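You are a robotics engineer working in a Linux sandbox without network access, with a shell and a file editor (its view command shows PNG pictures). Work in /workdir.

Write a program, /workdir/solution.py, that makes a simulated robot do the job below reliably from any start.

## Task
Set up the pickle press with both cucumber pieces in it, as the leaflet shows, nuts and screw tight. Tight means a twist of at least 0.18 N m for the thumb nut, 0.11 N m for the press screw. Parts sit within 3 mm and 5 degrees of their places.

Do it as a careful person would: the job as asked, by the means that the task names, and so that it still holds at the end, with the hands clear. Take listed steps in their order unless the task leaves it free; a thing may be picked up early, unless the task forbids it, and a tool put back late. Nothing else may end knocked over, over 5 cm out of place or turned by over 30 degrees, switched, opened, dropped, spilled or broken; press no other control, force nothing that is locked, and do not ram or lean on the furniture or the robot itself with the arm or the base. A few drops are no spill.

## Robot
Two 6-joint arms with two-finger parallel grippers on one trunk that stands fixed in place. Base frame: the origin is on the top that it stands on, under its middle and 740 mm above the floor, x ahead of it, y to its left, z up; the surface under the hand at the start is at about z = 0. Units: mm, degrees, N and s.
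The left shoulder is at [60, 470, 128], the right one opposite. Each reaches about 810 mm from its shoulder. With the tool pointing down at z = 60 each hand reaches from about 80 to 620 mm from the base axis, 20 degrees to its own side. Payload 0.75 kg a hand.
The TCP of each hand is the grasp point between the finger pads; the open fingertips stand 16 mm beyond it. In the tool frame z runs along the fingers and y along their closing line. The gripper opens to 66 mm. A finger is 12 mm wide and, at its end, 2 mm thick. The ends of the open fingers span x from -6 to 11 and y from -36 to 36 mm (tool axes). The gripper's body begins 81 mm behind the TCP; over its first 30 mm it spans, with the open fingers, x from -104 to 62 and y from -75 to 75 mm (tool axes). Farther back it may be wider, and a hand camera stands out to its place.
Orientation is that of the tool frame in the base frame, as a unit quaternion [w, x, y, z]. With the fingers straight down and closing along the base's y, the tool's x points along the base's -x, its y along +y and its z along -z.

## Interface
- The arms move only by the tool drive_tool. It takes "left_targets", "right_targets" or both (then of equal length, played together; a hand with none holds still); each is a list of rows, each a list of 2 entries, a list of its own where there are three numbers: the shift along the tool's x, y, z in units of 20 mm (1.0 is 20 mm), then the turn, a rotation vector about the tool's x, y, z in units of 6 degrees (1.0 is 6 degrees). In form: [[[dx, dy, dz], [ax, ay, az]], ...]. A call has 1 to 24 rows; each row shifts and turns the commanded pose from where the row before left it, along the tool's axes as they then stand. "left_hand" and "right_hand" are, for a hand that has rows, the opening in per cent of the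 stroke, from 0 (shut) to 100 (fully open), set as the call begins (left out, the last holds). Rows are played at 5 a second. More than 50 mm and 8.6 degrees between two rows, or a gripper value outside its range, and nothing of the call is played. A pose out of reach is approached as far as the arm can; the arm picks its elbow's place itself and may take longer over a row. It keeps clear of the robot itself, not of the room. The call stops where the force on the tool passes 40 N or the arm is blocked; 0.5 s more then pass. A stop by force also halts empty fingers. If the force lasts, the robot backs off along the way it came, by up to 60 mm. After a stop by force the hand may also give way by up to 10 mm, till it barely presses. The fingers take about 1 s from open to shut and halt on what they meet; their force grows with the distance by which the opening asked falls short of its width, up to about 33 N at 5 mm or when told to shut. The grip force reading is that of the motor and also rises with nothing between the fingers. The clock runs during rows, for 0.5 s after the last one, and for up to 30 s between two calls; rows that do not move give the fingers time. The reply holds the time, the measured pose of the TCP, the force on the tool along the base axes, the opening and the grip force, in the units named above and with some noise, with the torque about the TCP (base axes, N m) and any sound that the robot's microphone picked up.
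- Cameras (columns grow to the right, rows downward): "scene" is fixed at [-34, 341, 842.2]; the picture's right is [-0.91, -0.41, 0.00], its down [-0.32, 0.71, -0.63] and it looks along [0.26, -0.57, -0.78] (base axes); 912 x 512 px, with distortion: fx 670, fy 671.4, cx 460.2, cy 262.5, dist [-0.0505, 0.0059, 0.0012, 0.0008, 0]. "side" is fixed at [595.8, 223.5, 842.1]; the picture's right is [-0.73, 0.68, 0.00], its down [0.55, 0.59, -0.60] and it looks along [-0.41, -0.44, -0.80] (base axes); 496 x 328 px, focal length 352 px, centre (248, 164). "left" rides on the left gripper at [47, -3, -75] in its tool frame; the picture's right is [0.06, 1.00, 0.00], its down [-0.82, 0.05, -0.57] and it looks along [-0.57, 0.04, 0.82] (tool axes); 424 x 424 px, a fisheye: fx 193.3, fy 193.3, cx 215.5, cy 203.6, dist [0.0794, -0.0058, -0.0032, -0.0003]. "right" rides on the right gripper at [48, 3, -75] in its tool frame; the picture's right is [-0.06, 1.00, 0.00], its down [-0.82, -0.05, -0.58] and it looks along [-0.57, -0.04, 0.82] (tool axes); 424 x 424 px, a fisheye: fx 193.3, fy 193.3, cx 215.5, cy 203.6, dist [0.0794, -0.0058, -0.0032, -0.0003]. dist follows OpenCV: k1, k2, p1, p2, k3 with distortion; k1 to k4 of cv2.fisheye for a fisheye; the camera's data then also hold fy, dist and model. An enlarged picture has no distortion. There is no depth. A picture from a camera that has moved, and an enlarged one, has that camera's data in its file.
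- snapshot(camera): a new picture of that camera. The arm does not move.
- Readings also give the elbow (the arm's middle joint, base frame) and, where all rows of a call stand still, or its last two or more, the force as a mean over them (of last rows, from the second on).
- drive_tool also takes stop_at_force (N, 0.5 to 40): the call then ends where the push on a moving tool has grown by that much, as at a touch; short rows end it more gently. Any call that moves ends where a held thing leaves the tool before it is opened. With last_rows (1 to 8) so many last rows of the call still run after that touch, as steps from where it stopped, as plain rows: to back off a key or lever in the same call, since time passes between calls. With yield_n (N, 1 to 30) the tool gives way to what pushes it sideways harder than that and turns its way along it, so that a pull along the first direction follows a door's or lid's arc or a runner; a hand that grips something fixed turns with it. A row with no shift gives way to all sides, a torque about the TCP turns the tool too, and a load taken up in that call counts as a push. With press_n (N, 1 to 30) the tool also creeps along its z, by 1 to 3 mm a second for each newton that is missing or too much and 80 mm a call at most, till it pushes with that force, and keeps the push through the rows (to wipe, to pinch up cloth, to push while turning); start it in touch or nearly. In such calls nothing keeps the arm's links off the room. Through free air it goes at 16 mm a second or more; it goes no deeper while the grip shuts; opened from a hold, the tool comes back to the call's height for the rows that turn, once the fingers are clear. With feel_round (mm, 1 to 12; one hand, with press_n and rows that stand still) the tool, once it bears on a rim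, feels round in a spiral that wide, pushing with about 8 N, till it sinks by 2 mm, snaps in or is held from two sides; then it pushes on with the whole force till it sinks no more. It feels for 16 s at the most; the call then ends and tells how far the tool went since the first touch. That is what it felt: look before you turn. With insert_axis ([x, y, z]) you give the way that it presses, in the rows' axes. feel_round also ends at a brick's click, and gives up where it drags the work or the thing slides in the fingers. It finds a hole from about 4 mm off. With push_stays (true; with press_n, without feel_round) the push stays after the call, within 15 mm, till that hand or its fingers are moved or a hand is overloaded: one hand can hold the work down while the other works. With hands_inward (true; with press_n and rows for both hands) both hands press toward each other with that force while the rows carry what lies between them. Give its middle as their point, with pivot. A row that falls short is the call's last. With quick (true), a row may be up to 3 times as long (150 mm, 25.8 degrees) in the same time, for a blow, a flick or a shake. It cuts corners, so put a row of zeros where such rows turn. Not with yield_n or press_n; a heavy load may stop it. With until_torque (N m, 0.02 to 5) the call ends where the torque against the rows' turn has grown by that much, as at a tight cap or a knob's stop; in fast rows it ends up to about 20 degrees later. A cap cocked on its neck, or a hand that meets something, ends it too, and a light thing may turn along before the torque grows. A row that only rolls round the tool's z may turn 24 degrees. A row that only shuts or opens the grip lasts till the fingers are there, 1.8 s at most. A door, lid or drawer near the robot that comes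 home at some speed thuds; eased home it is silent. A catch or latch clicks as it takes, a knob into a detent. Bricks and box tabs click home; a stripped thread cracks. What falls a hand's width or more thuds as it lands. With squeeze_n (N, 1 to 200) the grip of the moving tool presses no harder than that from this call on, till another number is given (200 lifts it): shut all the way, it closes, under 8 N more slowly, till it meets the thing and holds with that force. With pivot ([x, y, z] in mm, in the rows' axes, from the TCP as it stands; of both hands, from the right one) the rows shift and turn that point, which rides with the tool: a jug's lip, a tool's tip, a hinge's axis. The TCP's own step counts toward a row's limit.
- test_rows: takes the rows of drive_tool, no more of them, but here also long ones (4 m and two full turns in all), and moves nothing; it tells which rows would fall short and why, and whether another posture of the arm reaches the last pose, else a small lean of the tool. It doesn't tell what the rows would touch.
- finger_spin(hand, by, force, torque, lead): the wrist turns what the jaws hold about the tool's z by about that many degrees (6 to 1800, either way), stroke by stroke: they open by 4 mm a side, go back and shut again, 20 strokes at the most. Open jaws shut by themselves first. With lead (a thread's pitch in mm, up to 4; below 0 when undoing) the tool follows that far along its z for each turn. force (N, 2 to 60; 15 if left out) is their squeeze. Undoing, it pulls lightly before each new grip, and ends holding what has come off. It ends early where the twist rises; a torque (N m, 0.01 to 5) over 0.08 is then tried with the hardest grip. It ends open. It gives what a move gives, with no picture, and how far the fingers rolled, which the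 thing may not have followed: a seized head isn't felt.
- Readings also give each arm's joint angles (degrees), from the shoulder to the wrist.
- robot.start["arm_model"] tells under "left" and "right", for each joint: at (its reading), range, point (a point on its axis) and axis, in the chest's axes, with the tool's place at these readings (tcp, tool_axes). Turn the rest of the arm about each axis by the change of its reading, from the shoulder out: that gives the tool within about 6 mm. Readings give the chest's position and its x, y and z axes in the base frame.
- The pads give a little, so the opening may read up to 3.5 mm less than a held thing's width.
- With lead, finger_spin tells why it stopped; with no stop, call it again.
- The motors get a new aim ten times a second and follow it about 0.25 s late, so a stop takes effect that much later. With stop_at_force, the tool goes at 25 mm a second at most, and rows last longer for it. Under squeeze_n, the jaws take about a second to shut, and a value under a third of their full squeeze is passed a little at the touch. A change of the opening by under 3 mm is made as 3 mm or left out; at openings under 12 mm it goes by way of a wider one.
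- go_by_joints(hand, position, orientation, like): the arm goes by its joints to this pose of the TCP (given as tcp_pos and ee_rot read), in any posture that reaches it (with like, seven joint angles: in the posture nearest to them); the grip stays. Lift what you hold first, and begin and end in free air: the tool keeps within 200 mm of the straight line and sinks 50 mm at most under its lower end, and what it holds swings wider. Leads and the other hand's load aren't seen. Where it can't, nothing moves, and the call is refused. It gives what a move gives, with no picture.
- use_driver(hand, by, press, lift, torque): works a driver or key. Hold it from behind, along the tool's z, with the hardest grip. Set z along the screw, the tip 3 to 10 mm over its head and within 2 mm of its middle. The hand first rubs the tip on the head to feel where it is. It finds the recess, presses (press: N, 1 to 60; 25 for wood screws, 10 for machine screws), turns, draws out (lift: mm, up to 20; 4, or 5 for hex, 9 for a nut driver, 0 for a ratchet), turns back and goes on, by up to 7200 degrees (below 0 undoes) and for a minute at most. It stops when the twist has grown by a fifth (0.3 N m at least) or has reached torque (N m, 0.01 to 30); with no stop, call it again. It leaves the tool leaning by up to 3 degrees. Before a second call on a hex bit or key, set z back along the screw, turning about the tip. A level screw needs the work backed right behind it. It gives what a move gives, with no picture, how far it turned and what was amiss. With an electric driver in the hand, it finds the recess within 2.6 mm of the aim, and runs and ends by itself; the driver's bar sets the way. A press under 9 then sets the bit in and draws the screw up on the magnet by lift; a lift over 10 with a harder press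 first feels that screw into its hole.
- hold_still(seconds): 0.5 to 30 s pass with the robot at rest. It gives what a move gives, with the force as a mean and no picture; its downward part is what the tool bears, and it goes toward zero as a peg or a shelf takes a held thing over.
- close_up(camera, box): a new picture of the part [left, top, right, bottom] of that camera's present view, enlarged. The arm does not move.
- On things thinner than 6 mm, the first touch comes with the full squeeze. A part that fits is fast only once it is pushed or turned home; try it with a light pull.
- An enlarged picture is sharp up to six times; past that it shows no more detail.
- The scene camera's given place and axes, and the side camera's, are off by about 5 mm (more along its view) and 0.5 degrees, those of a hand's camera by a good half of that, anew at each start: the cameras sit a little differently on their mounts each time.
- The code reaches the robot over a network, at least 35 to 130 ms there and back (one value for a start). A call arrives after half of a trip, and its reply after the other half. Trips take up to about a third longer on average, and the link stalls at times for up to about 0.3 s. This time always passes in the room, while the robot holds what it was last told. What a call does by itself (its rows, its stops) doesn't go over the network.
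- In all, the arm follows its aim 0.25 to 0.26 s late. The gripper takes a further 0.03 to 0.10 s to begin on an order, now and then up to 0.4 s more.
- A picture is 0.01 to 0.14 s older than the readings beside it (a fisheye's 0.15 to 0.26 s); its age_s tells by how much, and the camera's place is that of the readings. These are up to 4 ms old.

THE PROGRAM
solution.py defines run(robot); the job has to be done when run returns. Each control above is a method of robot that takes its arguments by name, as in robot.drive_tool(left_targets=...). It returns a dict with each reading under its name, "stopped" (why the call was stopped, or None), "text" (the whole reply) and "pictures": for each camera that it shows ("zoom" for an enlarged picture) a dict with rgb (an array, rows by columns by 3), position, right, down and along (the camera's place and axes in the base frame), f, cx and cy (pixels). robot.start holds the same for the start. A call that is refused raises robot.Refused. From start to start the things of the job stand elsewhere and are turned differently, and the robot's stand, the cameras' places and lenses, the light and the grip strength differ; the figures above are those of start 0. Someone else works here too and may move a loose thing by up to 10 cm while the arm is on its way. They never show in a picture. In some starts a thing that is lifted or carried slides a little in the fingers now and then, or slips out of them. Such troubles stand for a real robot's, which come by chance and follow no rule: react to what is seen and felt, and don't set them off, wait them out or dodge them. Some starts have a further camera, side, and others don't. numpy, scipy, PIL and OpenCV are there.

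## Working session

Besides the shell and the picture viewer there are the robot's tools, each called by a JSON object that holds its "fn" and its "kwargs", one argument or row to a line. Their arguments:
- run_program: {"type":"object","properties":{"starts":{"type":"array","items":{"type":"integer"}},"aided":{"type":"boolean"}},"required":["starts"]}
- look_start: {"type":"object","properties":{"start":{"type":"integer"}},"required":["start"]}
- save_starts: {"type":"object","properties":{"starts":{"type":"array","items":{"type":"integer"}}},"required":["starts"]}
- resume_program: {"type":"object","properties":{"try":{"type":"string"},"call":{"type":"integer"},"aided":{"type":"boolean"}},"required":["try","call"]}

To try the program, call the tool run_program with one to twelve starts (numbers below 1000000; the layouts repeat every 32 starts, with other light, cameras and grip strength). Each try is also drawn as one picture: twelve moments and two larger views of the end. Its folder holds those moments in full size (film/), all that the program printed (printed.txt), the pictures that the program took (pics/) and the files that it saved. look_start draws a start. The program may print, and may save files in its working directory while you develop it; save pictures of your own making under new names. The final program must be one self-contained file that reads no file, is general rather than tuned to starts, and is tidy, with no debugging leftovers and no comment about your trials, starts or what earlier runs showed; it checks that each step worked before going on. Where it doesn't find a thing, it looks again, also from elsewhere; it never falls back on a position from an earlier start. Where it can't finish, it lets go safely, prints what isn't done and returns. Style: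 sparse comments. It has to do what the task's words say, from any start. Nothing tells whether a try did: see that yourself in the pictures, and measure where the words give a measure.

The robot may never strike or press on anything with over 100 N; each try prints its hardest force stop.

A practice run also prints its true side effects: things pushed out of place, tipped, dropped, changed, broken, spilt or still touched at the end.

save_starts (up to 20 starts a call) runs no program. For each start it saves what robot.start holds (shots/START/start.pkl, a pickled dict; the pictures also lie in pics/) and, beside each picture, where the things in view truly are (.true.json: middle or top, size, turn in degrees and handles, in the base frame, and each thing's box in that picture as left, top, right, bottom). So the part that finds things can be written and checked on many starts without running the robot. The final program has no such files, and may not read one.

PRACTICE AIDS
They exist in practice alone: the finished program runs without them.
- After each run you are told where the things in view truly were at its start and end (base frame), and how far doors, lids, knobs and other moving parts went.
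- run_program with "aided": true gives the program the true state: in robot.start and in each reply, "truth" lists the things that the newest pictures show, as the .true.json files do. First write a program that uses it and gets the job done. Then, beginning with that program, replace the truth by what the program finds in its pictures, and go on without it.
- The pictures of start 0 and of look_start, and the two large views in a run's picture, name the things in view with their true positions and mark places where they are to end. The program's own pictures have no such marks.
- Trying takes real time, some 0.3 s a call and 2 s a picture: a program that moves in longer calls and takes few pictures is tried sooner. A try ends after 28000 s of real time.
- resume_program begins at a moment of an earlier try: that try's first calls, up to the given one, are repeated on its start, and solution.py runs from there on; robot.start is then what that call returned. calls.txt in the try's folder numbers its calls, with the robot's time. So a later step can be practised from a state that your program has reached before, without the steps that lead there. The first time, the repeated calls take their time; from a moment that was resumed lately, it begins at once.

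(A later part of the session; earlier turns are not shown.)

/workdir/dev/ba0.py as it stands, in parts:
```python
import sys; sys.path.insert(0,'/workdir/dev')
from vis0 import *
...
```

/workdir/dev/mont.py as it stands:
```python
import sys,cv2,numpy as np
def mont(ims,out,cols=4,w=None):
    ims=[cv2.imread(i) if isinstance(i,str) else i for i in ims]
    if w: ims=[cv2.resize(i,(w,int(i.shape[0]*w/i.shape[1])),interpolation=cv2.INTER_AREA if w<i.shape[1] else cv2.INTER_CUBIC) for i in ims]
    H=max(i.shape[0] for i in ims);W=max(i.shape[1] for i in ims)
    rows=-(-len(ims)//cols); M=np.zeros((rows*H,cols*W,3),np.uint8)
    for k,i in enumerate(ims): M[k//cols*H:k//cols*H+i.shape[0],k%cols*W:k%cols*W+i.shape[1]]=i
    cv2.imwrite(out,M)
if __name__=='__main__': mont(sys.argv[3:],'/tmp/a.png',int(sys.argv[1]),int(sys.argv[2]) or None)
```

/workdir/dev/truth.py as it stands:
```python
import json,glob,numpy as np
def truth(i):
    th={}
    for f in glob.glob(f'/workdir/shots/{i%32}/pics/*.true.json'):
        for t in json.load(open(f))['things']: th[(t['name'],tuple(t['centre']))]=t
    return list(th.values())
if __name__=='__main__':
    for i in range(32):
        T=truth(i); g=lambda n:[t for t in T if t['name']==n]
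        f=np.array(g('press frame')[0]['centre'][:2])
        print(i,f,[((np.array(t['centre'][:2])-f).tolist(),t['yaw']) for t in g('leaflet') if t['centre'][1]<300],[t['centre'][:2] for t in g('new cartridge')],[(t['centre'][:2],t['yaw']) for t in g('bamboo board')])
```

View /tmp/a.png

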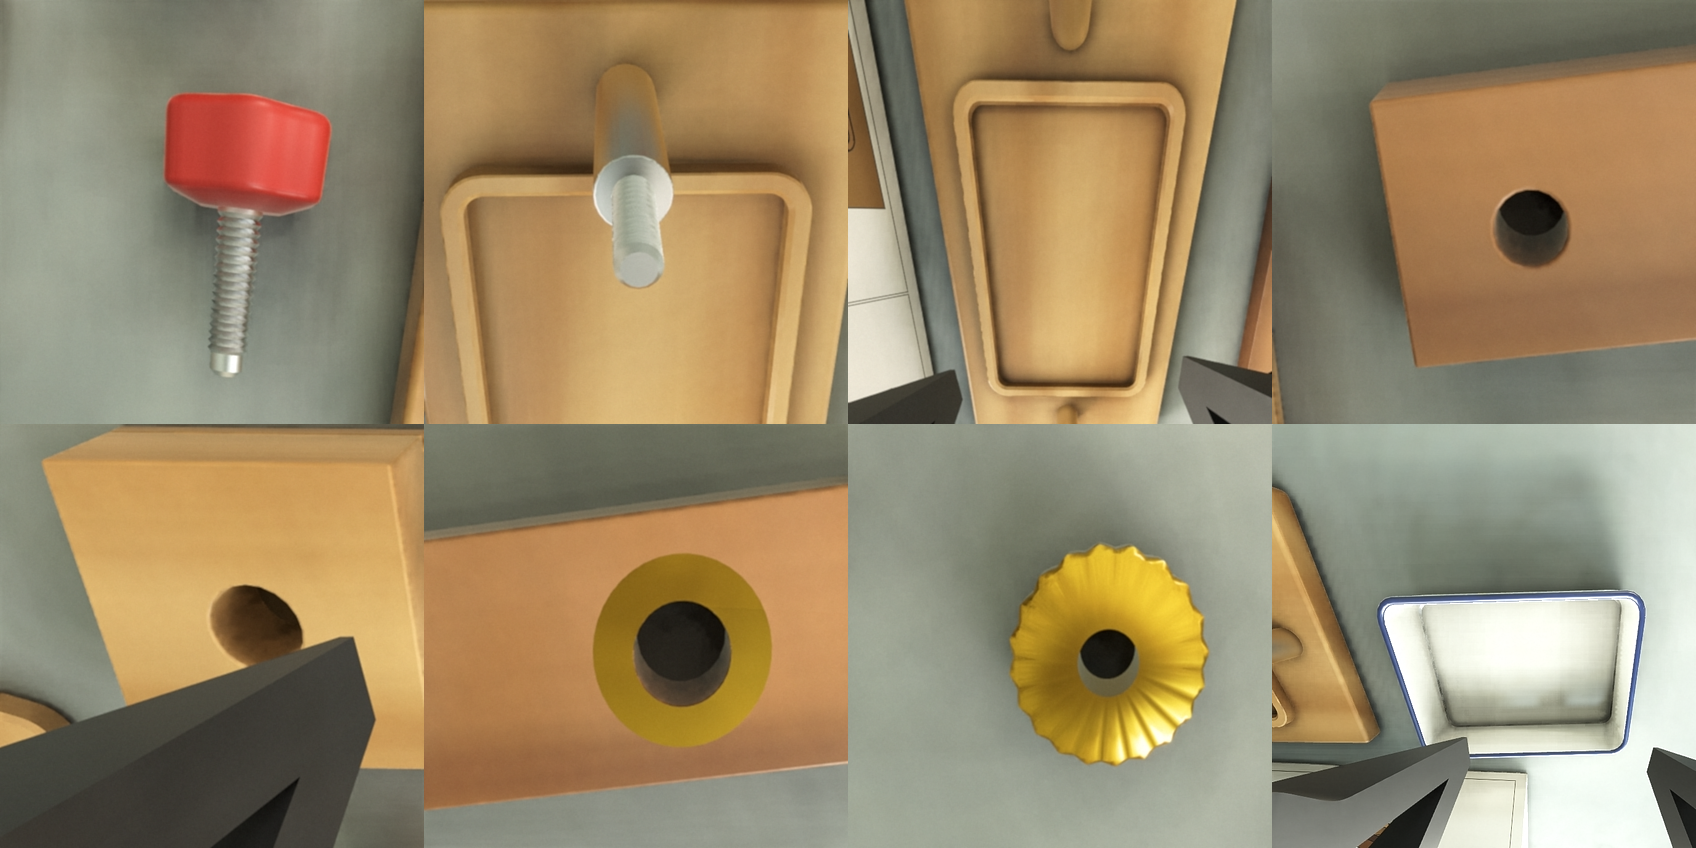

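View /tmp/b.png

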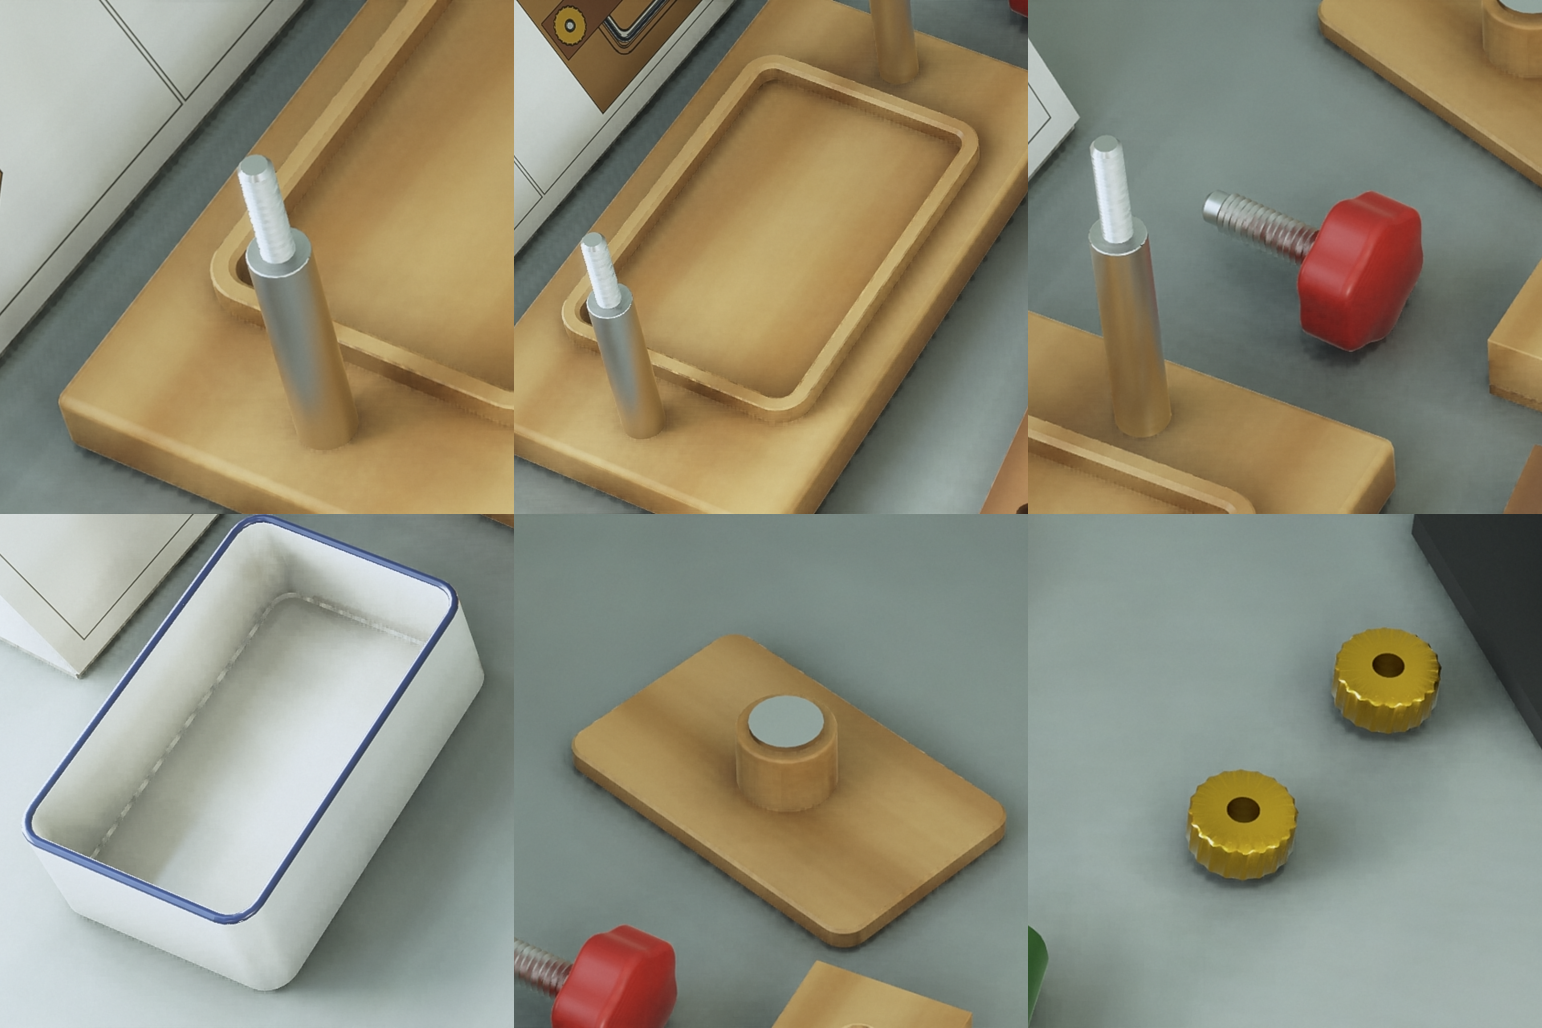

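```bash
mkdir -p /workdir/src; cd /workdir; cat > src/10_geom.py <<'E'
"""Assembles the pickle press: dish, cucumbers, lid, yoke, thumb nuts, press screw.

Poses are 4 x 4 matrices in the base frame; lengths are in mm, angles in degrees.
"""
import itertools

import cv2
import numpy as np
from scipy.spatial.transform import Rotation

norm = np.linalg.norm


class Failed(Exception):
    """A step cannot be carried on."""


class Lost(Exception):
    """The part is no longer, or not properly, in the fingers."""


# ---------------------------------------------------------------- geometry

def vec(*v):
    return np.array(v, float)


def unit(v):
    return v / (norm(v, axis=-1, keepdims=True) + 1e-12)


def pose(p=(0, 0, 0), R=None):
    T = np.eye(4)
    T[:3, 3] = p
    if R is not None:
        T[:3, :3] = R
    return T


def shift(x=0, y=0, z=0):
    return pose((x, y, z))


def turn(x=0, y=0, z=0):
    return pose(R=cv2.Rodrigues(np.radians(vec(x, y, z)))[0])


def inv(T):
    return pose(-T[:3, :3].T @ T[:3, 3], T[:3, :3].T)


def apply(T, P):
    return np.asarray(P, float) @ T[:3, :3].T + T[:3, 3]


def rotvec(R):
    return np.degrees(Rotation.from_matrix(R[:3, :3]).as_rotvec())


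def nudge(T, twist):
    """T moved by twist[:3] and turned about its own origin by twist[3:], both in base axes."""
    return pose(T[:3, 3] + twist[:3], (turn(*twist[3:]) @ T)[:3, :3])


def between(A, B):
    """The twist that nudges A onto B."""
    return np.r_[B[:3, 3] - A[:3, 3], rotvec(B[:3, :3] @ A[:3, :3].T)]


def angle(a, b):
    return np.degrees(np.arctan2(norm(np.cross(a, b)), np.dot(a, b)))


def heading(v):
    return np.degrees(np.arctan2(v[1], v[0]))


def tilt(T):
    return angle(T[:3, 2], (0, 0, 1))


def flat(x, y, z, yaw):
    return shift(x, y, z) @ turn(z=yaw)


def apart(A, B):
    return norm(A[:2, 3] - B[:2, 3])


DOWN = turn(y=180)

# ---------------------------------------------------------------- arm kinematics

UPPER, CRANK, FORE, HAND = 300.0, 60.0, 300.0, 199.7
Q_LOW = vec(-170, -100, 22, -170, 8, -168)
Q_HIGH = vec(170, 68, 165, 170, 122, 168)


def chain(shoulder, q):
    """Tool pose, and the axis of each joint with a point on it."""
    A = pose(shoulder) @ turn(z=q[0])
    E = A @ turn(y=q[1]) @ shift(CRANK, 0, UPPER) @ turn(y=q[2])
    W = E @ shift(z=FORE) @ turn(z=q[3]) @ turn(y=q[4])
    T = W @ turn(z=q[5]) @ shift(z=HAND)
    axes = np.array([A[:3, 2], A[:3, 1], A[:3, 1], E[:3, 2], W[:3, 1], W[:3, 2]])
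    points = np.array([shoulder, shoulder, E[:3, 3], W[:3, 3], W[:3, 3], W[:3, 3]])
    return T, axes, points


def joints(shoulder, T):
    """Joint angles for a tool pose, elbow up; out of reach the elbow comes out straight."""
    w = T[:3, 3] - HAND * T[:3, 2] - shoulder
    r, upper, crank = norm(w[:2]), np.hypot(UPPER, CRANK), np.arctan2(CRANK, UPPER)
    bend = np.arccos(np.clip((w @ w - upper ** 2 - FORE ** 2) / (2 * upper * FORE), -1, 1))
    lean = np.arctan2(r, w[2]) - np.arctan2(FORE * np.sin(bend), upper + FORE * np.cos(bend))
    q = np.degrees([np.arctan2(w[1], w[0]), lean - crank, bend + crank])
    M = (turn(z=q[0]) @ turn(y=q[1] + q[2]))[:3, :3].T @ T[:3, :3]
    wrist = np.arctan2(M[1, 2], M[0, 2]), np.arccos(np.clip(M[2, 2], -1, 1)), np.arctan2(M[2, 1], -M[2, 0])
    return np.r_[q, np.degrees(wrist)]


class Rig:
    """How an arm and its camera truly lie: joint offsets (6), sag (2) and camera mount (6)."""

    SIGMA = vec(0.6, 1.0, 1.5, 1.5, 2.0, 5.0, 0.8, 0.8, 3.0, 3.0, 3.0, 0.5, 0.5, 0.5)

    def __init__(self, shoulder, mount):
        self.shoulder, self.mount = shoulder, mount
        self.x, self.mean, self.sigma = np.zeros(14), np.zeros(14), self.SIGMA.copy()

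    def _levers(self, q):
        _, _, points = chain(self.shoulder, q)
        return norm(points[3, :2] - points[1, :2]) / 400 - 1, norm(points[3, :2] - points[2, :2]) / 300 - 1

    def _offsets(self, q):
        d = self.x[:6].copy()
        d[1:3] += self.x[6:8] * self._levers(q)
        return d

    def tool(self, q):
        return chain(self.shoulder, q + self._offsets(q))[0]

    def solve(self, T):
        q = joints(self.shoulder, T)
        return q - self._offsets(q)

    def eye(self):
        """The camera in the tool frame; its mount error turns about the TCP."""
        return pose(self.x[8:11]) @ turn(*self.x[11:]) @ self.mount

    def jacobian(self, q):
        """The camera's twist for each of the 14 figures."""
        T, axes, points = chain(self.shoulder, q + self._offsets(q))
        c, R = (T @ self.eye())[:3, 3], T[:3, :3].T
        J = np.hstack([np.radians(np.cross(axes, c - points)), axes])
        sag = J[1:3] * vec(*self._levers(q))[:, None]
        return np.vstack([J, sag, np.hstack([R, 0 * R]), np.hstack([np.radians(np.cross(R, c - T[:3, 3])), R])]).T


# ---------------------------------------------------------------- cameras

def camera_pose(picture):
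    u, _, vt = np.linalg.svd(np.stack([picture["right"], picture["down"], picture["along"]], 1))
    return pose(picture["position"], u @ vt)


def sample(image, uv):
    grid = uv.reshape(len(uv), -1, 2).astype(np.float32)
    out = cv2.remap(image, grid[..., 0], grid[..., 1], cv2.INTER_LINEAR, borderMode=cv2.BORDER_REPLICATE)
    return out.reshape(uv.shape[:-1] + image.shape[2:])


class View:
    """One picture and where it was taken from."""

    def __init__(self, picture, rig=None, width=0.0, gain=None):
        self.f = vec(picture["f"], picture.get("fy", picture["f"]))
        self.c = vec(picture["cx"], picture["cy"]) - 0.5
        self.model, self.k = picture.get("model"), picture.get("dist")
        self.rig, self.width, self.read = rig, width, camera_pose(picture)
        self.q = joints(rig.shoulder, self.read @ inv(rig.mount)) if rig else None
        self.slack = np.zeros(6)
        rgb = np.asarray(picture["rgb"], np.float32)
        self.gain = self._white(rgb) if gain is None else gain
        self.rgb = rgb * self.gain
        self.size = vec(rgb.shape[1], rgb.shape[0])
        self.place()

    @staticmethod
    def _white(rgb):
        px = rgb[::3, ::3].reshape(-1, 3)
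        top = px.max(1)
        grey = px[(top > 70) & (top < 235) & (np.ptp(px, axis=1) < 0.22 * top)]
        if len(grey) < 200:
            return np.ones(3, np.float32)
        return np.median(grey.mean(1, keepdims=True) / grey, axis=0).astype(np.float32)

    def place(self):
        self.T = nudge(self.rig.tool(self.q) @ self.rig.eye() if self.rig else self.read, self.slack)
        self.origin = self.T[:3, 3]
        self.tool = self.T @ inv(self.rig.eye()) if self.rig else None

    def project(self, P):
        x, y, z = np.moveaxis((np.asarray(P, float) - self.origin) @ self.T[:3, :3], -1, 0)
        k = self.k
        if self.model == "fisheye":
            r = np.hypot(x, y) + 1e-9
            t = np.arctan2(r, z)
            s = np.minimum(t * t, 2.0)
            g = t * (1 + s * (k[0] + s * (k[1] + s * (k[2] + s * k[3])))) / r
            u, v = x * g, y * g
        else:
            z = np.maximum(z, 1e-3)
            u, v = x / z, y / z
            if k is not None:
                s = np.minimum(u * u + v * v, 2.0)
                g = 1 + s * (k[0] + s * (k[1] + s * k[4]))
                u, v = (u * g + 2 * k[2] * u * v + k[3] * (s + 2 * u * u),
                        v * g + 2 * k[3] * u * v + k[2] * (s + 2 * v * v))
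        return np.stack([u, v], -1) * self.f + self.c

    def inside(self, uv, margin=2):
        ok = ((uv > margin) & (uv < self.size - 1 - margin)).all(-1)
        if self.model == "fisheye":
            ok &= norm(uv - self.c, axis=-1) < 1.12 * self.f[0] - margin
        return ok
E
cat > /tmp/m.py <<'E'
import pickle,numpy as np,cv2
d=pickle.load(open('runs/008_start33/rec.pkl','rb'))
for s in (33,35,41,43,46,51):
    d=pickle.load(open(f'runs/008_start{s}/rec.pkl','rb'))
    for h in('left','right'):
        st=np.stack([r['pic']['rgb'] for r in d['rec'] if r['cam']==h and r['box'] is None]).max(0).max(2)
        p=d['start']['pictures'][h]
        Y,X=np.nonzero(st[:200]<25); r=np.hypot(X-p['cx'],Y-p['cy'])
        from scipy.spatial.transform import Rotation as Rot
        q=d['start'][h+'_ee_rot']; R=Rot.from_quat([*q[1:],q[0]]).as_matrix()
        print(s,h,p['f'],p['cx'],p['cy'],np.percentile(r,.5).round(1),(R.T@(p['position']-d['start'][h+'_tcp_pos'])).round(1),(R.T@p['along']).round(3),(R.T@p['right']).round(3))
E
python3 /tmp/m.py
```

```text
33 left 193.3 215.5 203.6 234.7 [ 48.6  -3.5 -74.8] [-0.574  0.035  0.818] [ 0.06   0.998 -0.   ]
33 right 193.3 215.5 203.6 236.3 [ 47.1   3.3 -75.4] [-0.573 -0.034  0.819] [-0.059  0.998 -0.   ]
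35 left 193.3 215.5 203.6 235.5 [ 46.4  -3.8 -75. ] [-0.575  0.033  0.818] [0.058 0.998 0.001]
35 right 193.3 215.5 203.6 236.0 [ 48.5   3.2 -75.4] [-0.574 -0.037  0.818] [-0.062  0.998  0.002]
41 left 193.3 215.5 203.6 235.5 [ 48.3  -3.6 -74.7] [-0.573  0.034  0.819] [0.06  0.998 0.   ]
41 right 193.3 215.5 203.6 236.9 [ 47.1   3.4 -75.3] [-0.573 -0.035  0.819] [-0.06   0.998  0.001]
43 left 193.3 215.5 203.6 235.5 [ 47.9  -3.8 -74.5] [-0.575  0.034  0.818] [0.059 0.998 0.   ]
43 right 193.3 215.5 203.6 236.0 [ 47.5   3.7 -75.3] [-0.576 -0.034  0.817] [-0.06   0.998 -0.001]
46 left 193.3 215.5 203.6 236.9 [ 48.4  -3.1 -74.9] [-0.574  0.035  0.818] [ 0.06   0.998 -0.001]
46 right 193.3 215.5 203.6 236.9 [ 47.1   3.3 -75.3] [-0.573 -0.035  0.818] [-0.06   0.998  0.001]
51 left 193.3 215.5 203.6 236.3 [ 48.2  -3.7 -75.1] [-0.573  0.036  0.819] [ 0.061  0.998 -0.002]
51 right 193.3 215.5 203.6 89.7 [ 47.2   3.5 -75.1] [-0.574 -0.033  0.818] [-0.06   0.998 -0.002]
```

```bash
cd /workdir; cat > /tmp/m.py <<'E'
import pickle,numpy as np,cv2
exec(open('src/10_geom.py').read())
np.set_printoptions(precision=2,suppress=True,linewidth=170)
def tp(r,h): q=r[h+'_ee_rot']; return pose(r[h+'_tcp_pos'],Rotation.from_quat([*q[1:],q[0]]).as_matrix())
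for s in ('008_start35','008_start43','007_start0'):
    d=pickle.load(open(f'runs/{s}/rec.pkl','rb'))
    for h in('left','right'):
        M0=inv(tp(d['start'],h))@camera_pose(d['start']['pictures'][h]); print(s,h,M0[:3,3])
        for r in d['rec']:
            if r['cam']==h:
                T=tp(r['read'],h); M=inv(T)@camera_pose(r['pic']); q=joints(vec(60,470*(1 if h=='left' else -1),128),T); qr=np.delete(r['read'][h+'_joint angles'],2)
                print('   ',M[:3,3],between(M0,M)[3:],np.abs(q)-np.abs(qr),r['read'][h+'_gripper_width'])
E
python3 /tmp/m.py
```

```text
008_start35 left [ 46.35  -3.85 -74.97]
    [ 46.44  -3.63 -74.69] [ 0.08 -0.06 -0.09] [-0.04 -0.03  0.05 -0.03  0.09 -0.05] 65.9
    [ 46.44  -3.44 -74.94] [ 0.08  0.   -0.04] [ 0.08  0.1   0.07 -0.07 -0.01  0.07] 65.9
    [ 46.66  -2.18 -74.68] [-0.01 -0.06 -0.09] [ 0.05 -0.07  0.06  0.02 -0.03 -0.01] 65.9
    [ 47.37  -1.77 -74.7 ] [-0.   -0.05 -0.13] [ 0.03 -0.05  0.05 -0.06 -0.1   0.05] 65.9
    [ 46.05  -3.53 -75.35] [-0.04 -0.   -0.04] [ 0.06 -0.12  0.19 -0.04 -0.07  0.07] 65.9
    [ 46.6   -3.49 -75.  ] [ 0.09 -0.09 -0.06] [ 0.01  0.06  0.1  -0.03  0.    0.01] 65.9
008_start35 right [ 48.54   3.24 -75.43]
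    [ 48.46   3.3  -75.15] [-0.01 -0.1  -0.01] [-0.07  0.07  0.03  0.03  0.02  0.03] 65.9
    [ 48.61   3.46 -75.78] [-0.04 -0.   -0.05] [-0.02  0.09  0.13 -0.1  -0.05  0.11] 65.9
    [ 48.53   3.12 -75.27] [-0.13 -0.03  0.01] [ 0.04 -0.07  0.12 -0.04  0.03  0.09] 65.9
    [ 47.99   3.87 -75.28] [-0.07 -0.03  0.02] [ 0.05 -0.05  0.07  0.    0.01 -0.05] 65.9
    [ 47.05   3.47 -75.57] [ 0.02  0.06 -0.07] [-0.03  0.01  0.04  0.09  0.04 -0.04] 65.9
    [ 48.43   3.14 -75.58] [-0.08  0.03  0.05] [ 0.06 -0.12  0.1  -0.08 -0.06  0.03] 65.9
    [ 48.16   2.26 -75.39] [-0.09 -0.05  0.  ] [ 0.    0.09  0.12 -0.03 -0.01  0.1 ] 65.9
    [ 48.58   2.91 -75.54] [-0.07 -0.1  -0.  ] [-0.05  0.04  0.04 -0.05  0.   -0.03] 65.9
008_start43 left [ 47.91  -3.76 -74.54]
    [ 47.95  -4.05 -74.65] [-0.09 -0.01 -0.03] [ 0.01 -0.13  0.12 -0.03 -0.03  0.05] 66.0
    [ 47.9   -3.85 -74.93] [-0.02  0.02 -0.03] [-0.01  0.05  0.06  0.12 -0.01  0.04] 66.0
    [ 46.89  -3.57 -74.97] [-0.09 -0.01 -0.01] [ 0.   -0.02  0.11 -0.01 -0.01  0.08] 66.0
    [ 46.64  -2.81 -74.76] [-0.06  0.03 -0.04] [ 0.03 -0.09  0.12  0.01 -0.05 -0.04] 66.0
    [ 47.89  -4.15 -74.63] [-0.12 -0.03  0.03] [-0.04 -0.14  0.21  0.06 -0.1   0.07] 66.0
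    [ 47.84  -3.65 -75.14] [-0.04  0.02 -0.03] [ 0.09  0.08  0.09  0.07 -0.08  0.09] 66.0
008_start43 right [ 47.51   3.65 -75.33]
    [ 47.51   3.65 -75.28] [-0.01  0.05  0.01] [-0.05  0.09  0.06 -0.01 -0.    0.03] 66.0
    [ 47.49   3.64 -75.42] [0.1  0.17 0.02] [ 0.06  0.14  0.16  0.1  -0.09  0.06] 66.0
    [ 47.62   3.55 -75.5 ] [ 0.08  0.04 -0.03] [-0.03 -0.14  0.19  0.04 -0.07  0.07] 66.0
    [ 47.03   3.34 -75.29] [ 0.18  0.09 -0.  ] [-0.04 -0.07  0.12 -0.09 -0.   -0.06] 66.0
    [ 46.91   2.38 -75.08] [0.07 0.2  0.04] [-0.04 -0.09  0.19  0.04 -0.11 -0.01] 66.0
    [ 47.53   3.64 -75.22] [0.08 0.07 0.06] [-0.01 -0.06  0.09 -0.05 -0.03  0.03] 66.0
    [ 48.2    3.1  -75.41] [-0.07  0.11 -0.06] [0.06 0.07 0.11 0.01 0.02 0.14] 66.0
    [ 47.58   3.65 -75.42] [ 0.1   0.07 -0.01] [-0.05  0.09  0.12 -0.06 -0.09  0.04] 66.0
007_start0 left [ 48.64  -3.25 -74.95]
007_start0 right [ 47.     3.09 -75.14]
    [ 47.     3.23 -75.35] [0.05 0.14 0.01] [ 0.03  0.12  0.13 -0.13 -0.08  0.09] 65.9
    [ 47.     3.23 -75.35] [0.05 0.14 0.01] [ 0.03  0.12  0.13 -0.13 -0.08  0.09] 65.9
    [ 46.8    3.27 -75.65] [-0.03  0.16  0.  ] [ 0.09  0.13  0.18  0.1  -0.09  0.16] 40.0
    [ 46.8    3.27 -75.65] [-0.03  0.16  0.  ] [ 0.09  0.13  0.18  0.1  -0.09  0.16] 40.0
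    [ 46.8    3.17 -75.65] [-0.05  0.15  0.  ] [ 0.1   0.06  0.09  0.1  -0.07  0.17] 20.2
    [ 46.8    3.17 -75.65] [-0.05  0.15  0.  ] [ 0.1   0.06  0.09  0.1  -0.07  0.17] 20.2
    [ 46.9    3.32 -75.64] [ 0.04  0.15 -0.  ] [-0.02  0.15  0.14  0.05 -0.14  0.12] 0.0
    [ 46.9    3.32 -75.64] [ 0.04  0.15 -0.  ] [-0.02  0.15  0.14  0.05 -0.14  0.12] 0.0
```

```bash
cd /workdir; python3 - <<'E'
s=open('src/10_geom.py').read()
s=s.replace('''    def __init__(self, picture, rig=None, width=0.0, gain=None):''','''    def __init__(self, picture, rig=None, q=None, width=0.0, gain=None):''')
s=s.replace('''        self.rig, self.width, self.read = rig, width, camera_pose(picture)
        self.q = joints(rig.shoulder, self.read @ inv(rig.mount)) if rig else None
''','''        self.rig, self.q, self.width, self.read = rig, q, width, camera_pose(picture)
''')
s+='''
    def finger_mask(self, grow=3):
        """True where the fingers or the gripper's rail fill the picture."""
        mask = np.zeros(self.rgb.shape[:2], np.uint8)
        if self.rig:
            for piece in gripper_pieces(self.width):
                uv = np.clip(self.project(apply(self.tool, piece)), -2e4, 2e4)
                cv2.fillConvexPoly(mask, cv2.convexHull(np.round(uv).astype(np.int32)), 1)
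            size = 2 * int(grow * max(1, self.f[0] / 300)) + 1
            mask = cv2.dilate(mask, np.ones((size, size), np.uint8))
        return mask
'''
open('src/10_geom.py','w').write(s)
E
cat > src/20_parts.py <<'E'


# ---------------------------------------------------------------- the parts

BASE_TOP, SEAT_TOP, SHOULDER_Z, STUD_TOP, POST_X = 18.0, 24.0, 92.0, 124.0, 90.0
DISH_L, DISH_W, DISH_H, DISH_WALL, DISH_FLOOR = 130.0, 85.0, 50.0, 3.0, 3.0
CUCUMBER_R, LID_H, YOKE_H, NUT_H, STAND_H = 15.0, 30.0, 16.0, 16.0, 22.0
KNOB_HALF, SCREW_TIP = 10.0, -50.0

# Solids are upright prisms: length, width, corner radius, bottom, top, x of the middle, wall.
SOLIDS = {
    "frame": [(224, 130, 2, 0, BASE_TOP, 0, 0), (144, 99, 12, BASE_TOP, SEAT_TOP, 0, 5.5)]
    + [(16, 16, 8, BASE_TOP, SHOULDER_Z, x, 0) for x in (-POST_X, POST_X)]
    + [(8, 8, 4, SHOULDER_Z, STUD_TOP, x, 0) for x in (-POST_X, POST_X)],
    "dish": [(DISH_L, DISH_W, 10, 0, DISH_H, 0, DISH_WALL), (DISH_L, DISH_W, 10, 0, DISH_FLOOR, 0, 0)],
    "cucumber": [(30, 30, 15, -50, 50, 0, 0)],
    "lid": [(118, 73, 8, 0, 8, 0, 0), (28, 28, 14, 8, LID_H, 0, 0)],
    "yoke": [(216, 34, 1, 0, YOKE_H, 0, 0)],
    "nut": [(28, 28, 14, 0, NUT_H, 0, 0)],
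    "screw": [(41, 41, 20.5, -KNOB_HALF, KNOB_HALF, 0, 0), (10, 10, 5, SCREW_TIP, -KNOB_HALF, 0, 0)],
    "stand": [(48, 48, 1, 0, STAND_H, 0, 0)],
    "board": [(100, 112, 1, 0, 9, 0, 0)],
}


def prism_distance(P, solid):
    length, width, r, bottom, top, x, wall = solid
    a, b = np.abs(P[..., 0] - x) - length / 2 + r, np.abs(P[..., 1]) - width / 2 + r
    side = np.hypot(np.maximum(a, 0), np.maximum(b, 0)) + np.minimum(np.maximum(a, b), 0) - r
    if wall:
        side = np.abs(side + wall / 2) - wall / 2
    up = np.maximum(bottom - P[..., 2], P[..., 2] - top)
    return np.hypot(np.maximum(side, 0), np.maximum(up, 0)) + np.minimum(np.maximum(side, up), 0)


def rim_points(length, width, r, step=4.0):
    """Points round a rounded rectangle, with their outward normals."""
    points, normals = [], []
    for k in range(4):
        a, b = (length / 2, width / 2) if k % 2 == 0 else (width / 2, length / 2)
        n, m = int(2 * (b - r) / step), (int(np.clip(r / 2, 4, 7)) if r > 2.5 else 0)
        arc = (np.arange(m) + 0.5) * np.pi / 2 / max(m, 1)
        out = np.column_stack([np.cos(arc), np.sin(arc), 0 * arc])
        side = np.column_stack([np.full(n, a), ((np.arange(n) + 0.5) / max(n, 1) * 2 - 1) * (b - r), np.zeros(n)])
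        R = turn(z=90 * k)
        points.append(apply(R, np.vstack([side, vec(a - r, b - r, 0) + r * out])))
        normals.append(apply(R, np.vstack([np.tile(vec(1, 0, 0), (n, 1)), out])))
    return np.vstack(points), np.vstack(normals)


# An edge is (points, tangents, outward directions, look); the look says what changes across it.

def loop(length, width, r, z, look, x=0.0):
    P, N = rim_points(length, width, r)
    return P + (x, 0, z), np.cross((0, 0, 1), N), N, look


def ring(r, z, look, x=0.0):
    return loop(2 * r, 2 * r, r, z, look, x)


def outline(eye, length, width, r, bottom, top, look):
    P, T, N, _ = loop(length, width, r, 0, look)
    near = ((eye - P) * N).sum(1) > 0
    if eye[2] < bottom:
        near = ~near
    P[:, 2] = np.where(near, bottom, top)
    return P, T, N, look


def near_arc(eye, r, z, outward, look):
    P, T, N, _ = ring(r, z, look)
    keep = (unit(eye - P) * N).sum(1) > 0.15
    return P[keep], T[keep], np.tile(vec(0, 0, outward), (keep.sum(), 1)), look


def flanks(eye, r, bottom, top, look, x=0.0):
    d = eye[:2] - (x, 0)
    z = np.linspace(bottom, top, max(3, int((top - bottom) / 3)) if norm(d) > 1.3 * r else 0)
    a = np.arctan2(d[1], d[0]) + np.arccos(min(1, r / (norm(d) + 1e-9))) * np.repeat([1, -1], len(z))
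    N = np.column_stack([np.cos(a), np.sin(a), 0 * a])
    return r * N + np.column_stack([0 * a + x, 0 * a, np.tile(z, 2)]), np.tile(vec(0, 0, 1), (len(a), 1)), N, look


def edges_of(kind, eye):
    if kind == "frame":
        studs = [e for x in (-POST_X, POST_X)
                 for e in (flanks(eye, 4, SHOULDER_Z + 3, STUD_TOP - 2, "steel", x), ring(3, STUD_TOP, "steel", x))]
        return [outline(eye, 224, 130, 1, 0, BASE_TOP, "wood")] + studs
    if kind == "dish":
        return [loop(DISH_L - 3, DISH_W - 3, 8.5, DISH_H - 1.5, "bead")]
    if kind == "cucumber":
        return [flanks(eye, CUCUMBER_R, -48, 48, "green")] + [
            near_arc(eye, CUCUMBER_R, 50 * s, s, "green") for s in (-1, 1)]
    if kind == "lid":
        return [outline(eye, 118, 73, 8, 0, 8, "wood"), ring(10.5, LID_H, "disc")]
    if kind == "yoke":
        return [outline(eye, 216, 34, 1, 0, YOKE_H, "wood"), ring(6, YOKE_H, "hole"), ring(11, YOKE_H, "insert")] + [
            ring(4.8, YOKE_H, "hole", x) for x in (-POST_X, POST_X)]
    if kind == "nut":
        return [outline(eye, 27, 27, 13.5, 0.5, NUT_H - 0.5, "brass"), flanks(eye, 13.5, 2, NUT_H - 2, "brass"),
                ring(4.3, NUT_H, "bore")]
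    if kind == "screw":
        return [flanks(eye, 5, SCREW_TIP + 6, -KNOB_HALF - 2, "steel")]
    if kind == "stand":
        return [outline(eye, 48, 48, 1, 0, STAND_H, "wood"), ring(6.5, STAND_H, "hole")]
    return [outline(eye, 100, 112, 1, 0, 8, "brass")]


# Weights of red, green and blue that give a value which rises outward across the edge.
LOOKS = {
    "wood": (-1, 0, 1), "hole": (1, 0, 0), "bore": (0.5, 0.5, -0.7), "disc": (1, 0, -1), "insert": (0, -0.6, 1),
    "green": (1, -1, 0), "red": (-1, 1, 0), "brass": (-0.5, -0.5, 1), "dark": (0.4, 0.3, 0.3), "bead": (1, 0, -0.6),
}

RESTING = vec(30, 30, 0.3, 0.15, 0.15, 20)


class Thing:
    def __init__(self, kind, T, solids=None):
        self.kind, self.T, self.solids = kind, T, solids or SOLIDS[kind]
        self.sigma, self.support, self.seen = RESTING, 0.0, 0

    @property
    def p(self):
        return self.T[:3, 3]

    def distance(self, P):
        Q = apply(inv(self.T), P)
        return np.min([prism_distance(Q, s) for s in self.solids], axis=0)

    def edges(self, origin):
        return edges_of(self.kind, apply(inv(self.T), origin))


# The finger's cross-section along the tool's z: z, x from, x to, y from, y to (y from the pad).
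FINGER = np.array([(16, -1, 11, 0, 2), (-30, -28, 30, 1, 22), (-45, -28, 30, 2, 24), (-72, -20, 20, 2, 24)], float)


def finger_points(width, side, step=6.0):
    z = np.linspace(FINGER[-1, 0], FINGER[0, 0], int(88 / step) + 1)
    x0, x1, y0, y1 = (np.interp(z, FINGER[::-1, 0], FINGER[::-1, k]) for k in (1, 2, 3, 4))
    return np.vstack([np.column_stack([x0 + (x1 - x0) * a, side * (width / 2 + y), z])
                      for a in np.linspace(0, 1, 5) for y in (y0, y1)])


def gripper_pieces(width):
    return [finger_points(width, s) for s in (-1, 1)]
E
cat > src/30_fit.py <<'E'


# ---------------------------------------------------------------- fitting outlines to pictures

def hidden(P, origin, thing, others):
    """Which points lie behind something, seen from origin."""
    d = origin - P
    steps = np.minimum(np.geomspace(2.5, 160, 26)[None, :], norm(d, axis=1)[:, None])
    Q = P[:, None] + unit(d)[:, None] * steps[..., None]
    out = thing.distance(Q).min(1) < -1.0
    for other in others:
        if other is not thing and other.distance(P).min() < 160:
            out |= other.distance(Q).min(1) < 0.5
    return out


def strength(profile, look, step, width):
    """How much the colours along each search line look like the wanted edge, place by place."""
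    lag = max(1, int(round(1 / step)))
    rise = np.roll(profile, -lag, 1) - np.roll(profile, lag, 1)
    if look == "steel":
        return norm(rise, axis=2) * 0.6
    rise = rise @ np.float32(LOOKS[look])
    if look == "bead":
        half, at = np.round(np.maximum(width, 2) / 2 / step).astype(int)[:, None], np.arange(rise.shape[1])
        inner, outer = (np.take_along_axis(rise, (at + s * half) % len(at), 1) for s in (-1, 1))
        return 1.5 * np.sqrt(np.maximum(-inner, 0) * np.maximum(outer, 0))
    return rise


def match_edges(view, thing, reach, others, mask):
    """Finds the thing's edges within reach (mm) of where its pose puts them."""
    groups = [g for g in thing.edges(view.origin) if len(g[0])]
    local, tangent, outward = (np.vstack([g[k] for g in groups]) for k in range(3))
    group = np.concatenate([np.full(len(g[0]), k) for k, g in enumerate(groups)])
    P, R = apply(thing.T, local), thing.T[:3, :3]
    uv = view.project(P)
    keep = view.inside(uv)
    if keep.any():
        keep[keep] = (sample(mask, uv[keep][:, None])[:, 0] == 0) & ~hidden(P[keep], view.origin, thing, others)
    if keep.sum() < 4:
        return None
    local, P, uv, group = local[keep], P[keep], uv[keep], group[keep]
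    along = (view.project(P + 0.1 * tangent[keep] @ R.T) - uv) * 10
    normal = unit(along[:, ::-1] * (1, -1))
    normal *= np.sign(((view.project(P + 0.1 * outward[keep] @ R.T) - uv) * normal).sum(1))[:, None]
    across = unit(np.cross(P - view.origin, tangent[keep] @ R.T))
    scale = norm(view.project(P + 0.1 * across) - uv, axis=1) * 10
    span = float(np.clip(reach * np.median(scale), 1.5, 70))
    step = 0.5 if span < 10 else 1.0
    pad = 2 + (1.6 * scale.max() if thing.kind == "dish" else 0)
    s = np.arange(-int((span + pad) / step), int((span + pad) / step) + 1) * step
    lines = uv[:, None] + s[None, :, None] * normal[:, None]
    profile = sum(sample(view.rgb, lines + k * unit(along)[:, None]) for k in (-1, 0, 1)) / 3
    score = np.zeros(lines.shape[:2], np.float32)
    for k, g in enumerate(groups):
        if (group == k).any():
            score[group == k] = strength(profile[group == k], g[3], step, 3 * scale[group == k])
    peak = (score >= np.roll(score, 1, 1)) & (score > np.roll(score, -1, 1)) & (np.abs(s) <= span)
    peak &= view.inside(lines) & (sample(mask, lines) == 0)
    best = np.clip((score * peak * (1 - 0.5 * (s / span) ** 2)).argmax(1), 1, len(s) - 2)
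    a, b, c = (score[np.arange(len(best)), best + k] for k in (-1, 0, 1))
    offset = s[best] + step * np.clip((a - c) / (2 * (a - 2 * b + c) - 1e-6), -0.5, 0.5)
    found = (b > 11) & peak[np.arange(len(best)), best]
    return dict(view=view, thing=thing, local=local, target=uv + offset[:, None] * normal, normal=normal,
                found=found, scale=scale, span=span, group=group)


def misses(m):
    return ((m["view"].project(apply(m["thing"].T, m["local"])) - m["target"]) * m["normal"]).sum(1)


def fit(views, things, reaches, others=(), slack=None, calibrate=False):
    """Moves the things (and, if asked, the cameras) until their edges lie on those of the pictures."""
    rigs = list({id(v.rig): v.rig for v in views if v.rig}.values()) if calibrate else []
    loose = list(views) if slack is not None else []
    at, size = {}, 0
    for item in list(things) + loose + rigs:
        at[id(item)] = slice(size, size + (14 if isinstance(item, Rig) else 6))
        size = at[id(item)].stop
    begin = [t.T for t in things]
    sigma = np.concatenate([t.sigma for t in things] + [slack if v.rig else vec(5, 5, 5, 0.5, 0.5, 0.5) for v in loose]
                           + [r.sigma for r in rigs])
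    masks = [v.finger_mask() if things[0].kind != "fingers" else np.zeros(v.rgb.shape[:2], np.uint8) for v in views]
    matches = []
    for reach in reaches:
        matches = [match_edges(v, t, reach, others, mask) for v, mask in zip(views, masks) for t in things]
        matches = [m for m in matches if m]
        for narrow in (2, 3.5, 5):
            drift = np.concatenate([between(T, t.T) for T, t in zip(begin, things)] + [v.slack for v in loose]
                                   + [r.x - r.mean for r in rigs])
            H, g = np.diag(sigma ** -2.0), drift / sigma ** 2
            by_rig = {id(v): v.rig.jacobian(v.q) for v in views if v.rig and calibrate}
            for m in matches:
                view, thing = m["view"], m["thing"]
                P = apply(thing.T, m["local"])
                uv, r = view.project(P), misses(m)
                pull = np.column_stack([((view.project(P + 0.05 * e) - uv) * m["normal"]).sum(1) * 20 for e in np.eye(3)])
                J = np.zeros((len(P), size))
                J[:, at[id(thing)]] = np.hstack([pull, np.radians(np.cross(P - thing.p, pull))])
                by_view = -np.hstack([pull, np.radians(np.cross(P - view.origin, pull))])
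                if loose:
                    J[:, at[id(view)]] = by_view
                if id(view) in by_rig:
                    J[:, at[id(view.rig)]] = by_view @ by_rig[id(view)]
                noise = np.hypot(0.9, 0.3 * m["scale"])
                w = m["found"] / (1 + (r / np.maximum(m["span"] / narrow, 0.6 * noise)) ** 2) ** 2 / noise ** 2
                H += J.T @ (J * w[:, None])
                g += J.T @ (w * r)
            move = -np.linalg.solve(H, g)
            for t in things:
                t.T = nudge(t.T, move[at[id(t)]])
            for r in rigs:
                r.x = r.x + move[at[id(r)]]
            for v in loose:
                v.slack = v.slack + move[at[id(v)]]
            for v in views:
                v.place()
    spread = np.sqrt(np.diag(np.linalg.inv(H))) if reaches else None
    for t in things:
        good = [m["found"] & (np.abs(misses(m)) < np.hypot(1.0, 0.8 * m["scale"])) for m in matches if m["thing"] is t]
        t.seen = int(sum(g.sum() for g in good))
        t.support = t.seen / max(1, sum(len(g) for g in good))
        t.spread = spread[at[id(t)]]
    return matches
E
cat > dev/core.py <<'E'
import glob,pickle,sys,time
sys.path.insert(0,'/workdir/dev')
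for _f in sorted(glob.glob('/workdir/src/*.py')): exec(compile(open(_f).read(),_f,'exec'))
from mont import mont
from truth import truth
np.set_printoptions(precision=2,suppress=True,linewidth=170)
SHO={'left':vec(60,470,128),'right':vec(60,-470,128)}
def tp(r,h): q=r[h+'_ee_rot']; return pose(r[h+'_tcp_pos'],Rotation.from_quat([*q[1:],q[0]]).as_matrix())
def load(run,rigs=None):
    d=pickle.load(open(f'/workdir/runs/{run}/rec.pkl','rb'))
    rigs=rigs or {h:Rig(SHO[h],inv(tp(d['start'],h))@camera_pose(d['start']['pictures'][h])) for h in SHO}
    V=[]
    for r in d['rec']:
        h=r['cam']; v=View(r['pic'],rigs[h],joints(SHO[h],tp(r['read'],h)),r['read'][h+'_gripper_width']) if h in SHO else View(r['pic'])
        v.tag=r['tag']; v.cam=h; v.zoom=r['box'] is not None; V.append(v)
    return rigs,V
NAMES={'enamel dish':'dish','cucumber piece':'cucumber','drop lid':'lid','yoke bar':'yoke','thumb nut':'nut','press screw':'screw','bamboo board':'board','screw stand':'stand','press frame':'frame'}
def true_things(i):
    out=[]
    for t in truth(i):
        k=NAMES.get(t['name']); c=t['centre']
        if k=='cucumber': out.append(Thing(k,flat(*c,t['yaw'])@turn(y=90)))
        elif k=='screw': out.append(Thing(k,flat(*c,t['yaw'])@turn(y=-90)@shift(z=20)))
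        elif k: out.append(Thing(k,flat(c[0],c[1],0,t['yaw'])))
    return out
def draw(v,things,up=1.0,mask=False):
    im=cv2.resize(np.clip(v.rgb,0,255).astype(np.uint8)[...,::-1],None,fx=up,fy=up,interpolation=cv2.INTER_CUBIC)
    for t in things:
        for g in t.edges(v.origin):
            if len(g[0]):
                for u in v.project(apply(t.T,g[0])):
                    if abs(u).max()<3000: cv2.circle(im,(int(((u[0]+.5)*up-.5)*8),int(((u[1]+.5)*up-.5)*8)),7,(255,0,255),-1,cv2.LINE_AA,3)
    if mask:
        m=cv2.resize(v.finger_mask(0),im.shape[1::-1],interpolation=cv2.INTER_NEAREST); cv2.drawContours(im,cv2.findContours(m,cv2.RETR_LIST,cv2.CHAIN_APPROX_NONE)[0],-1,(0,255,255),1)
    return im
def report(matches):
    import collections; D=collections.defaultdict(list)
    for m in matches:
        r=-misses(m)/m['scale']
        for k in set(m['group']): s=(m['group']==k); D[(m['thing'].kind,k)].append((r[s&m['found']],s.sum()))
    for k in sorted(D):
        r=np.concatenate([x[0] for x in D[k]]); n=sum(x[1] for x in D[k])
        if len(r): print(k[0],int(k[1]),f'{len(r)}/{n} out {np.median(r):.2f} mad {np.median(abs(r-np.median(r))):.2f}')
E
cat > /tmp/m.py <<'E'
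exec(open('dev/core.py').read())
for s in (33,35,41,43,46,51):
    rigs,V=load(f'008_start{s}'); V=[v for v in V if v.rig and not v.zoom]
    th=true_things(s); use=[t for t in th if t.kind in('frame','yoke','lid','stand','nut','dish','cucumber')]; T0=[t.T for t in use]
    t0=time.time()
    for t in use: t.sigma=np.full(6,.01)
    fit(V,use,[30,20,12,7],calibrate=True)
    for t in use: t.sigma=RESTING if t.kind!='cucumber' else vec(5,5,5,5,5,5)
    M=fit(V,use,[5,3,2,2],th,slack=vec(.2,.2,.2,.06,.06,.06),calibrate=True)
    print(s,round(time.time()-t0,1)); 
    for h in rigs: print(h,rigs[h].x)
    print(' '.join(f'{t.kind[:3]}{between(T,t.T)[[0,1,5]].round(1)}{t.support:.2f}' for t,T in zip(use,T0)))
    print('slack',np.sqrt(np.mean([v.slack**2 for v in V],0)))
report(M)
E
python3 /tmp/m.py
```

```text
33 3.2
left [ 0.91 -0.57  0.75 -2.69 -0.41  3.36  0.49 -0.   -0.83  1.56 -0.43 -0.1  -0.01  0.03]
right [-0.49  0.44 -0.31 -1.2   2.72  0.39 -0.63  0.08  3.38  2.24 -3.07  0.37 -0.09  0.  ]
dis[-1.7 -2.5 -0.7]0.89 cuc[-1.4  2.2 -1. ]0.84 cuc[-0.5  0.3 -0.1]0.94 lid[-6.7 -4.  -0.6]0.97 yok[-3.   0.5 -0.4]0.90 nut[-8.  -2.3 -2.9]0.80 nut[-7.6 -0.3 -7.1]0.74 fra[-3.6 -2.6 -0.6]0.92 sta[-5.8 -2.1 -0.7]1.00
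slack [0.11 0.08 0.06 0.04 0.06 0.03]
35 2.9
left [ 2.4  -0.6   1.08 -5.31  1.13  2.43  0.83  0.25 -3.15  1.29  2.84  0.06 -0.42  0.02]
right [ 0.7   0.96 -1.07 -2.2   1.44  1.42 -0.42  0.15  0.37  3.77 -0.36  0.13 -0.08  0.01]
dis[-3.8  0.8  0.5]0.70 cuc[-3.7  1.8 -0.6]0.83 cuc[-1.9  0.9  0.4]0.83 lid[-2.1 -2.4  0.3]0.95 yok[-2.4 -0.4  0.6]0.90 nut[-3.6 -0.9  4.6]0.78 nut[-2.8 -2.8  4.5]0.74 sta[-1.9 -1.4 -0.1]0.99 fra[-2.  -0.7  0.1]0.87
slack [0.15 0.06 0.05 0.03 0.07 0.05]
41 2.9
left [ 0.93 -0.4   0.87 -1.68 -1.32 -0.76  0.4   0.21 -0.17 -0.06 -2.84  0.08 -0.16 -0.01]
right [-0.18  0.06 -0.05  1.25 -1.52 -0.88 -0.08  0.1   2.49 -0.83  3.21  0.07 -0.05 -0.01]
dis[ 2.4  1.6 -0.2]0.87 cuc[ 3.7  2.3 -0.3]0.82 cuc[ 2.5  2.4 -0.2]0.88 lid[ 4.9  1.5 -0.6]0.90 yok[ 1.8  2.3 -0.2]0.88 nut[ 3.7  1.6 -0.4]0.83 nut[ 3.7  2.  -2.5]0.75 fra[3.8 2.1 0.1]0.86 sta[4.2 2.1 0.2]0.98
slack [0.09 0.03 0.04 0.02 0.05 0.03]
43 3.5
left [-1.46  0.72 -0.35  6.53 -0.32 -0.32 -0.19  0.09  0.09 -0.64 -1.22 -0.26  0.02 -0.  ]
right [-0.52  0.39 -0.47  3.49 -1.49  2.13 -0.3  -0.08  2.75 -4.29 -2.77  0.26 -0.08  0.02]
dis[2.6 7.6 0.6]0.91 cuc[2.4 7.1 0.2]0.77 cuc[3.2 5.  0.4]0.87 lid[ 5.2  5.8 -0.3]0.89 yok[3.7 5.3 0.4]0.82 nut[ 4.8  5.2 -2.9]0.80 nut[6.2 5.2 5.8]0.66 sta[5.  5.9 0.4]1.00 fra[4.8 6.6 0.3]0.92
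slack [0.07 0.04 0.05 0.02 0.04 0.04]
46 3.4
left [-1.42  0.58  0.54  4.05 -0.   -1.44 -0.46  0.1   0.31  1.06 -0.15 -0.11 -0.21 -0.01]
right [ 0.33  0.99 -0.52 -1.63  1.77 -1.52 -0.49 -0.02  5.87 -0.19 -3.33  0.1  -0.07 -0.02]
dis[-5.2  1.4  0.7]0.78 cuc[-4.9  0.1  0.4]0.83 cuc[-3.6  1.8 -0.4]0.93 lid[-5.5 -0.2 -0.6]0.95 yok[-4.3 -1.2 -0.6]0.70 nut[-4.  -0.2  2.1]0.78 nut[ -4.6   1.2 -22.1]0.84 fra[-3.7  0.5 -0.1]0.90 sta[-4.4 -0.4 -0.3]0.97
slack [0.06 0.07 0.04 0.04 0.02 0.04]
51 3.4
left [ 1.68 -1.03  1.21 -3.93  0.52 -1.6   1.06  0.04 -4.08 -3.24  5.76  0.28 -0.37 -0.02]
right [-0.54  0.47 -1.06 -0.23  3.32  1.92 -0.52  0.17  2.3  -3.5  -0.67  0.09  0.12  0.02]
dis[-5.4 -2.5 -0.1]0.85 cuc[-5.1 -1.  -0.5]0.88 cuc[-3.2 -0.8 -0.7]0.92 lid[-5.4 -2.6 -0.1]0.95 yok[-4.8 -0.6 -0.1]0.89 nut[-7.2 -1.9 -4.6]0.74 nut[-6.2 -2.3  2.1]0.80 sta[-5.8 -2.5 -0.5]0.96 fra[-4.1 -1.4 -0.3]0.91
slack [0.14 0.08 0.06 0.03 0.07 0.04]
cucumber 0 727/757 out -0.08 mad 0.33
cucumber 1 119/148 out -0.51 mad 0.63
cucumber 2 120/131 out -0.32 mad 0.40
dish 0 451/502 out 0.21 mad 0.37
frame 0 1393/1419 out 0.01 mad 0.31
frame 1 77/81 out 0.13 mad 0.76
frame 2 49/75 out 0.47 mad 1.20
frame 3 119/126 out -0.20 mad 0.67
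frame 4 108/112 out -0.43 mad 0.81
lid 0 770/795 out -0.20 mad 0.38
lid 1 168/171 out 0.30 mad 0.27
nut 0 240/299 out -0.34 mad 0.65
nut 1 98/98 out 0.19 mad 0.32
nut 2 174/192 out -0.64 mad 0.28
stand 0 416/430 out -0.13 mad 0.27
stand 1 176/176 out -0.35 mad 0.29
yoke 0 984/1016 out -0.37 mad 0.27
yoke 1 143/143 out -0.49 mad 0.41
yoke 2 153/167 out 1.23 mad 0.47
yoke 3 112/112 out -0.89 mad 0.74
yoke 4 144/144 out -0.77 mad 0.34
```

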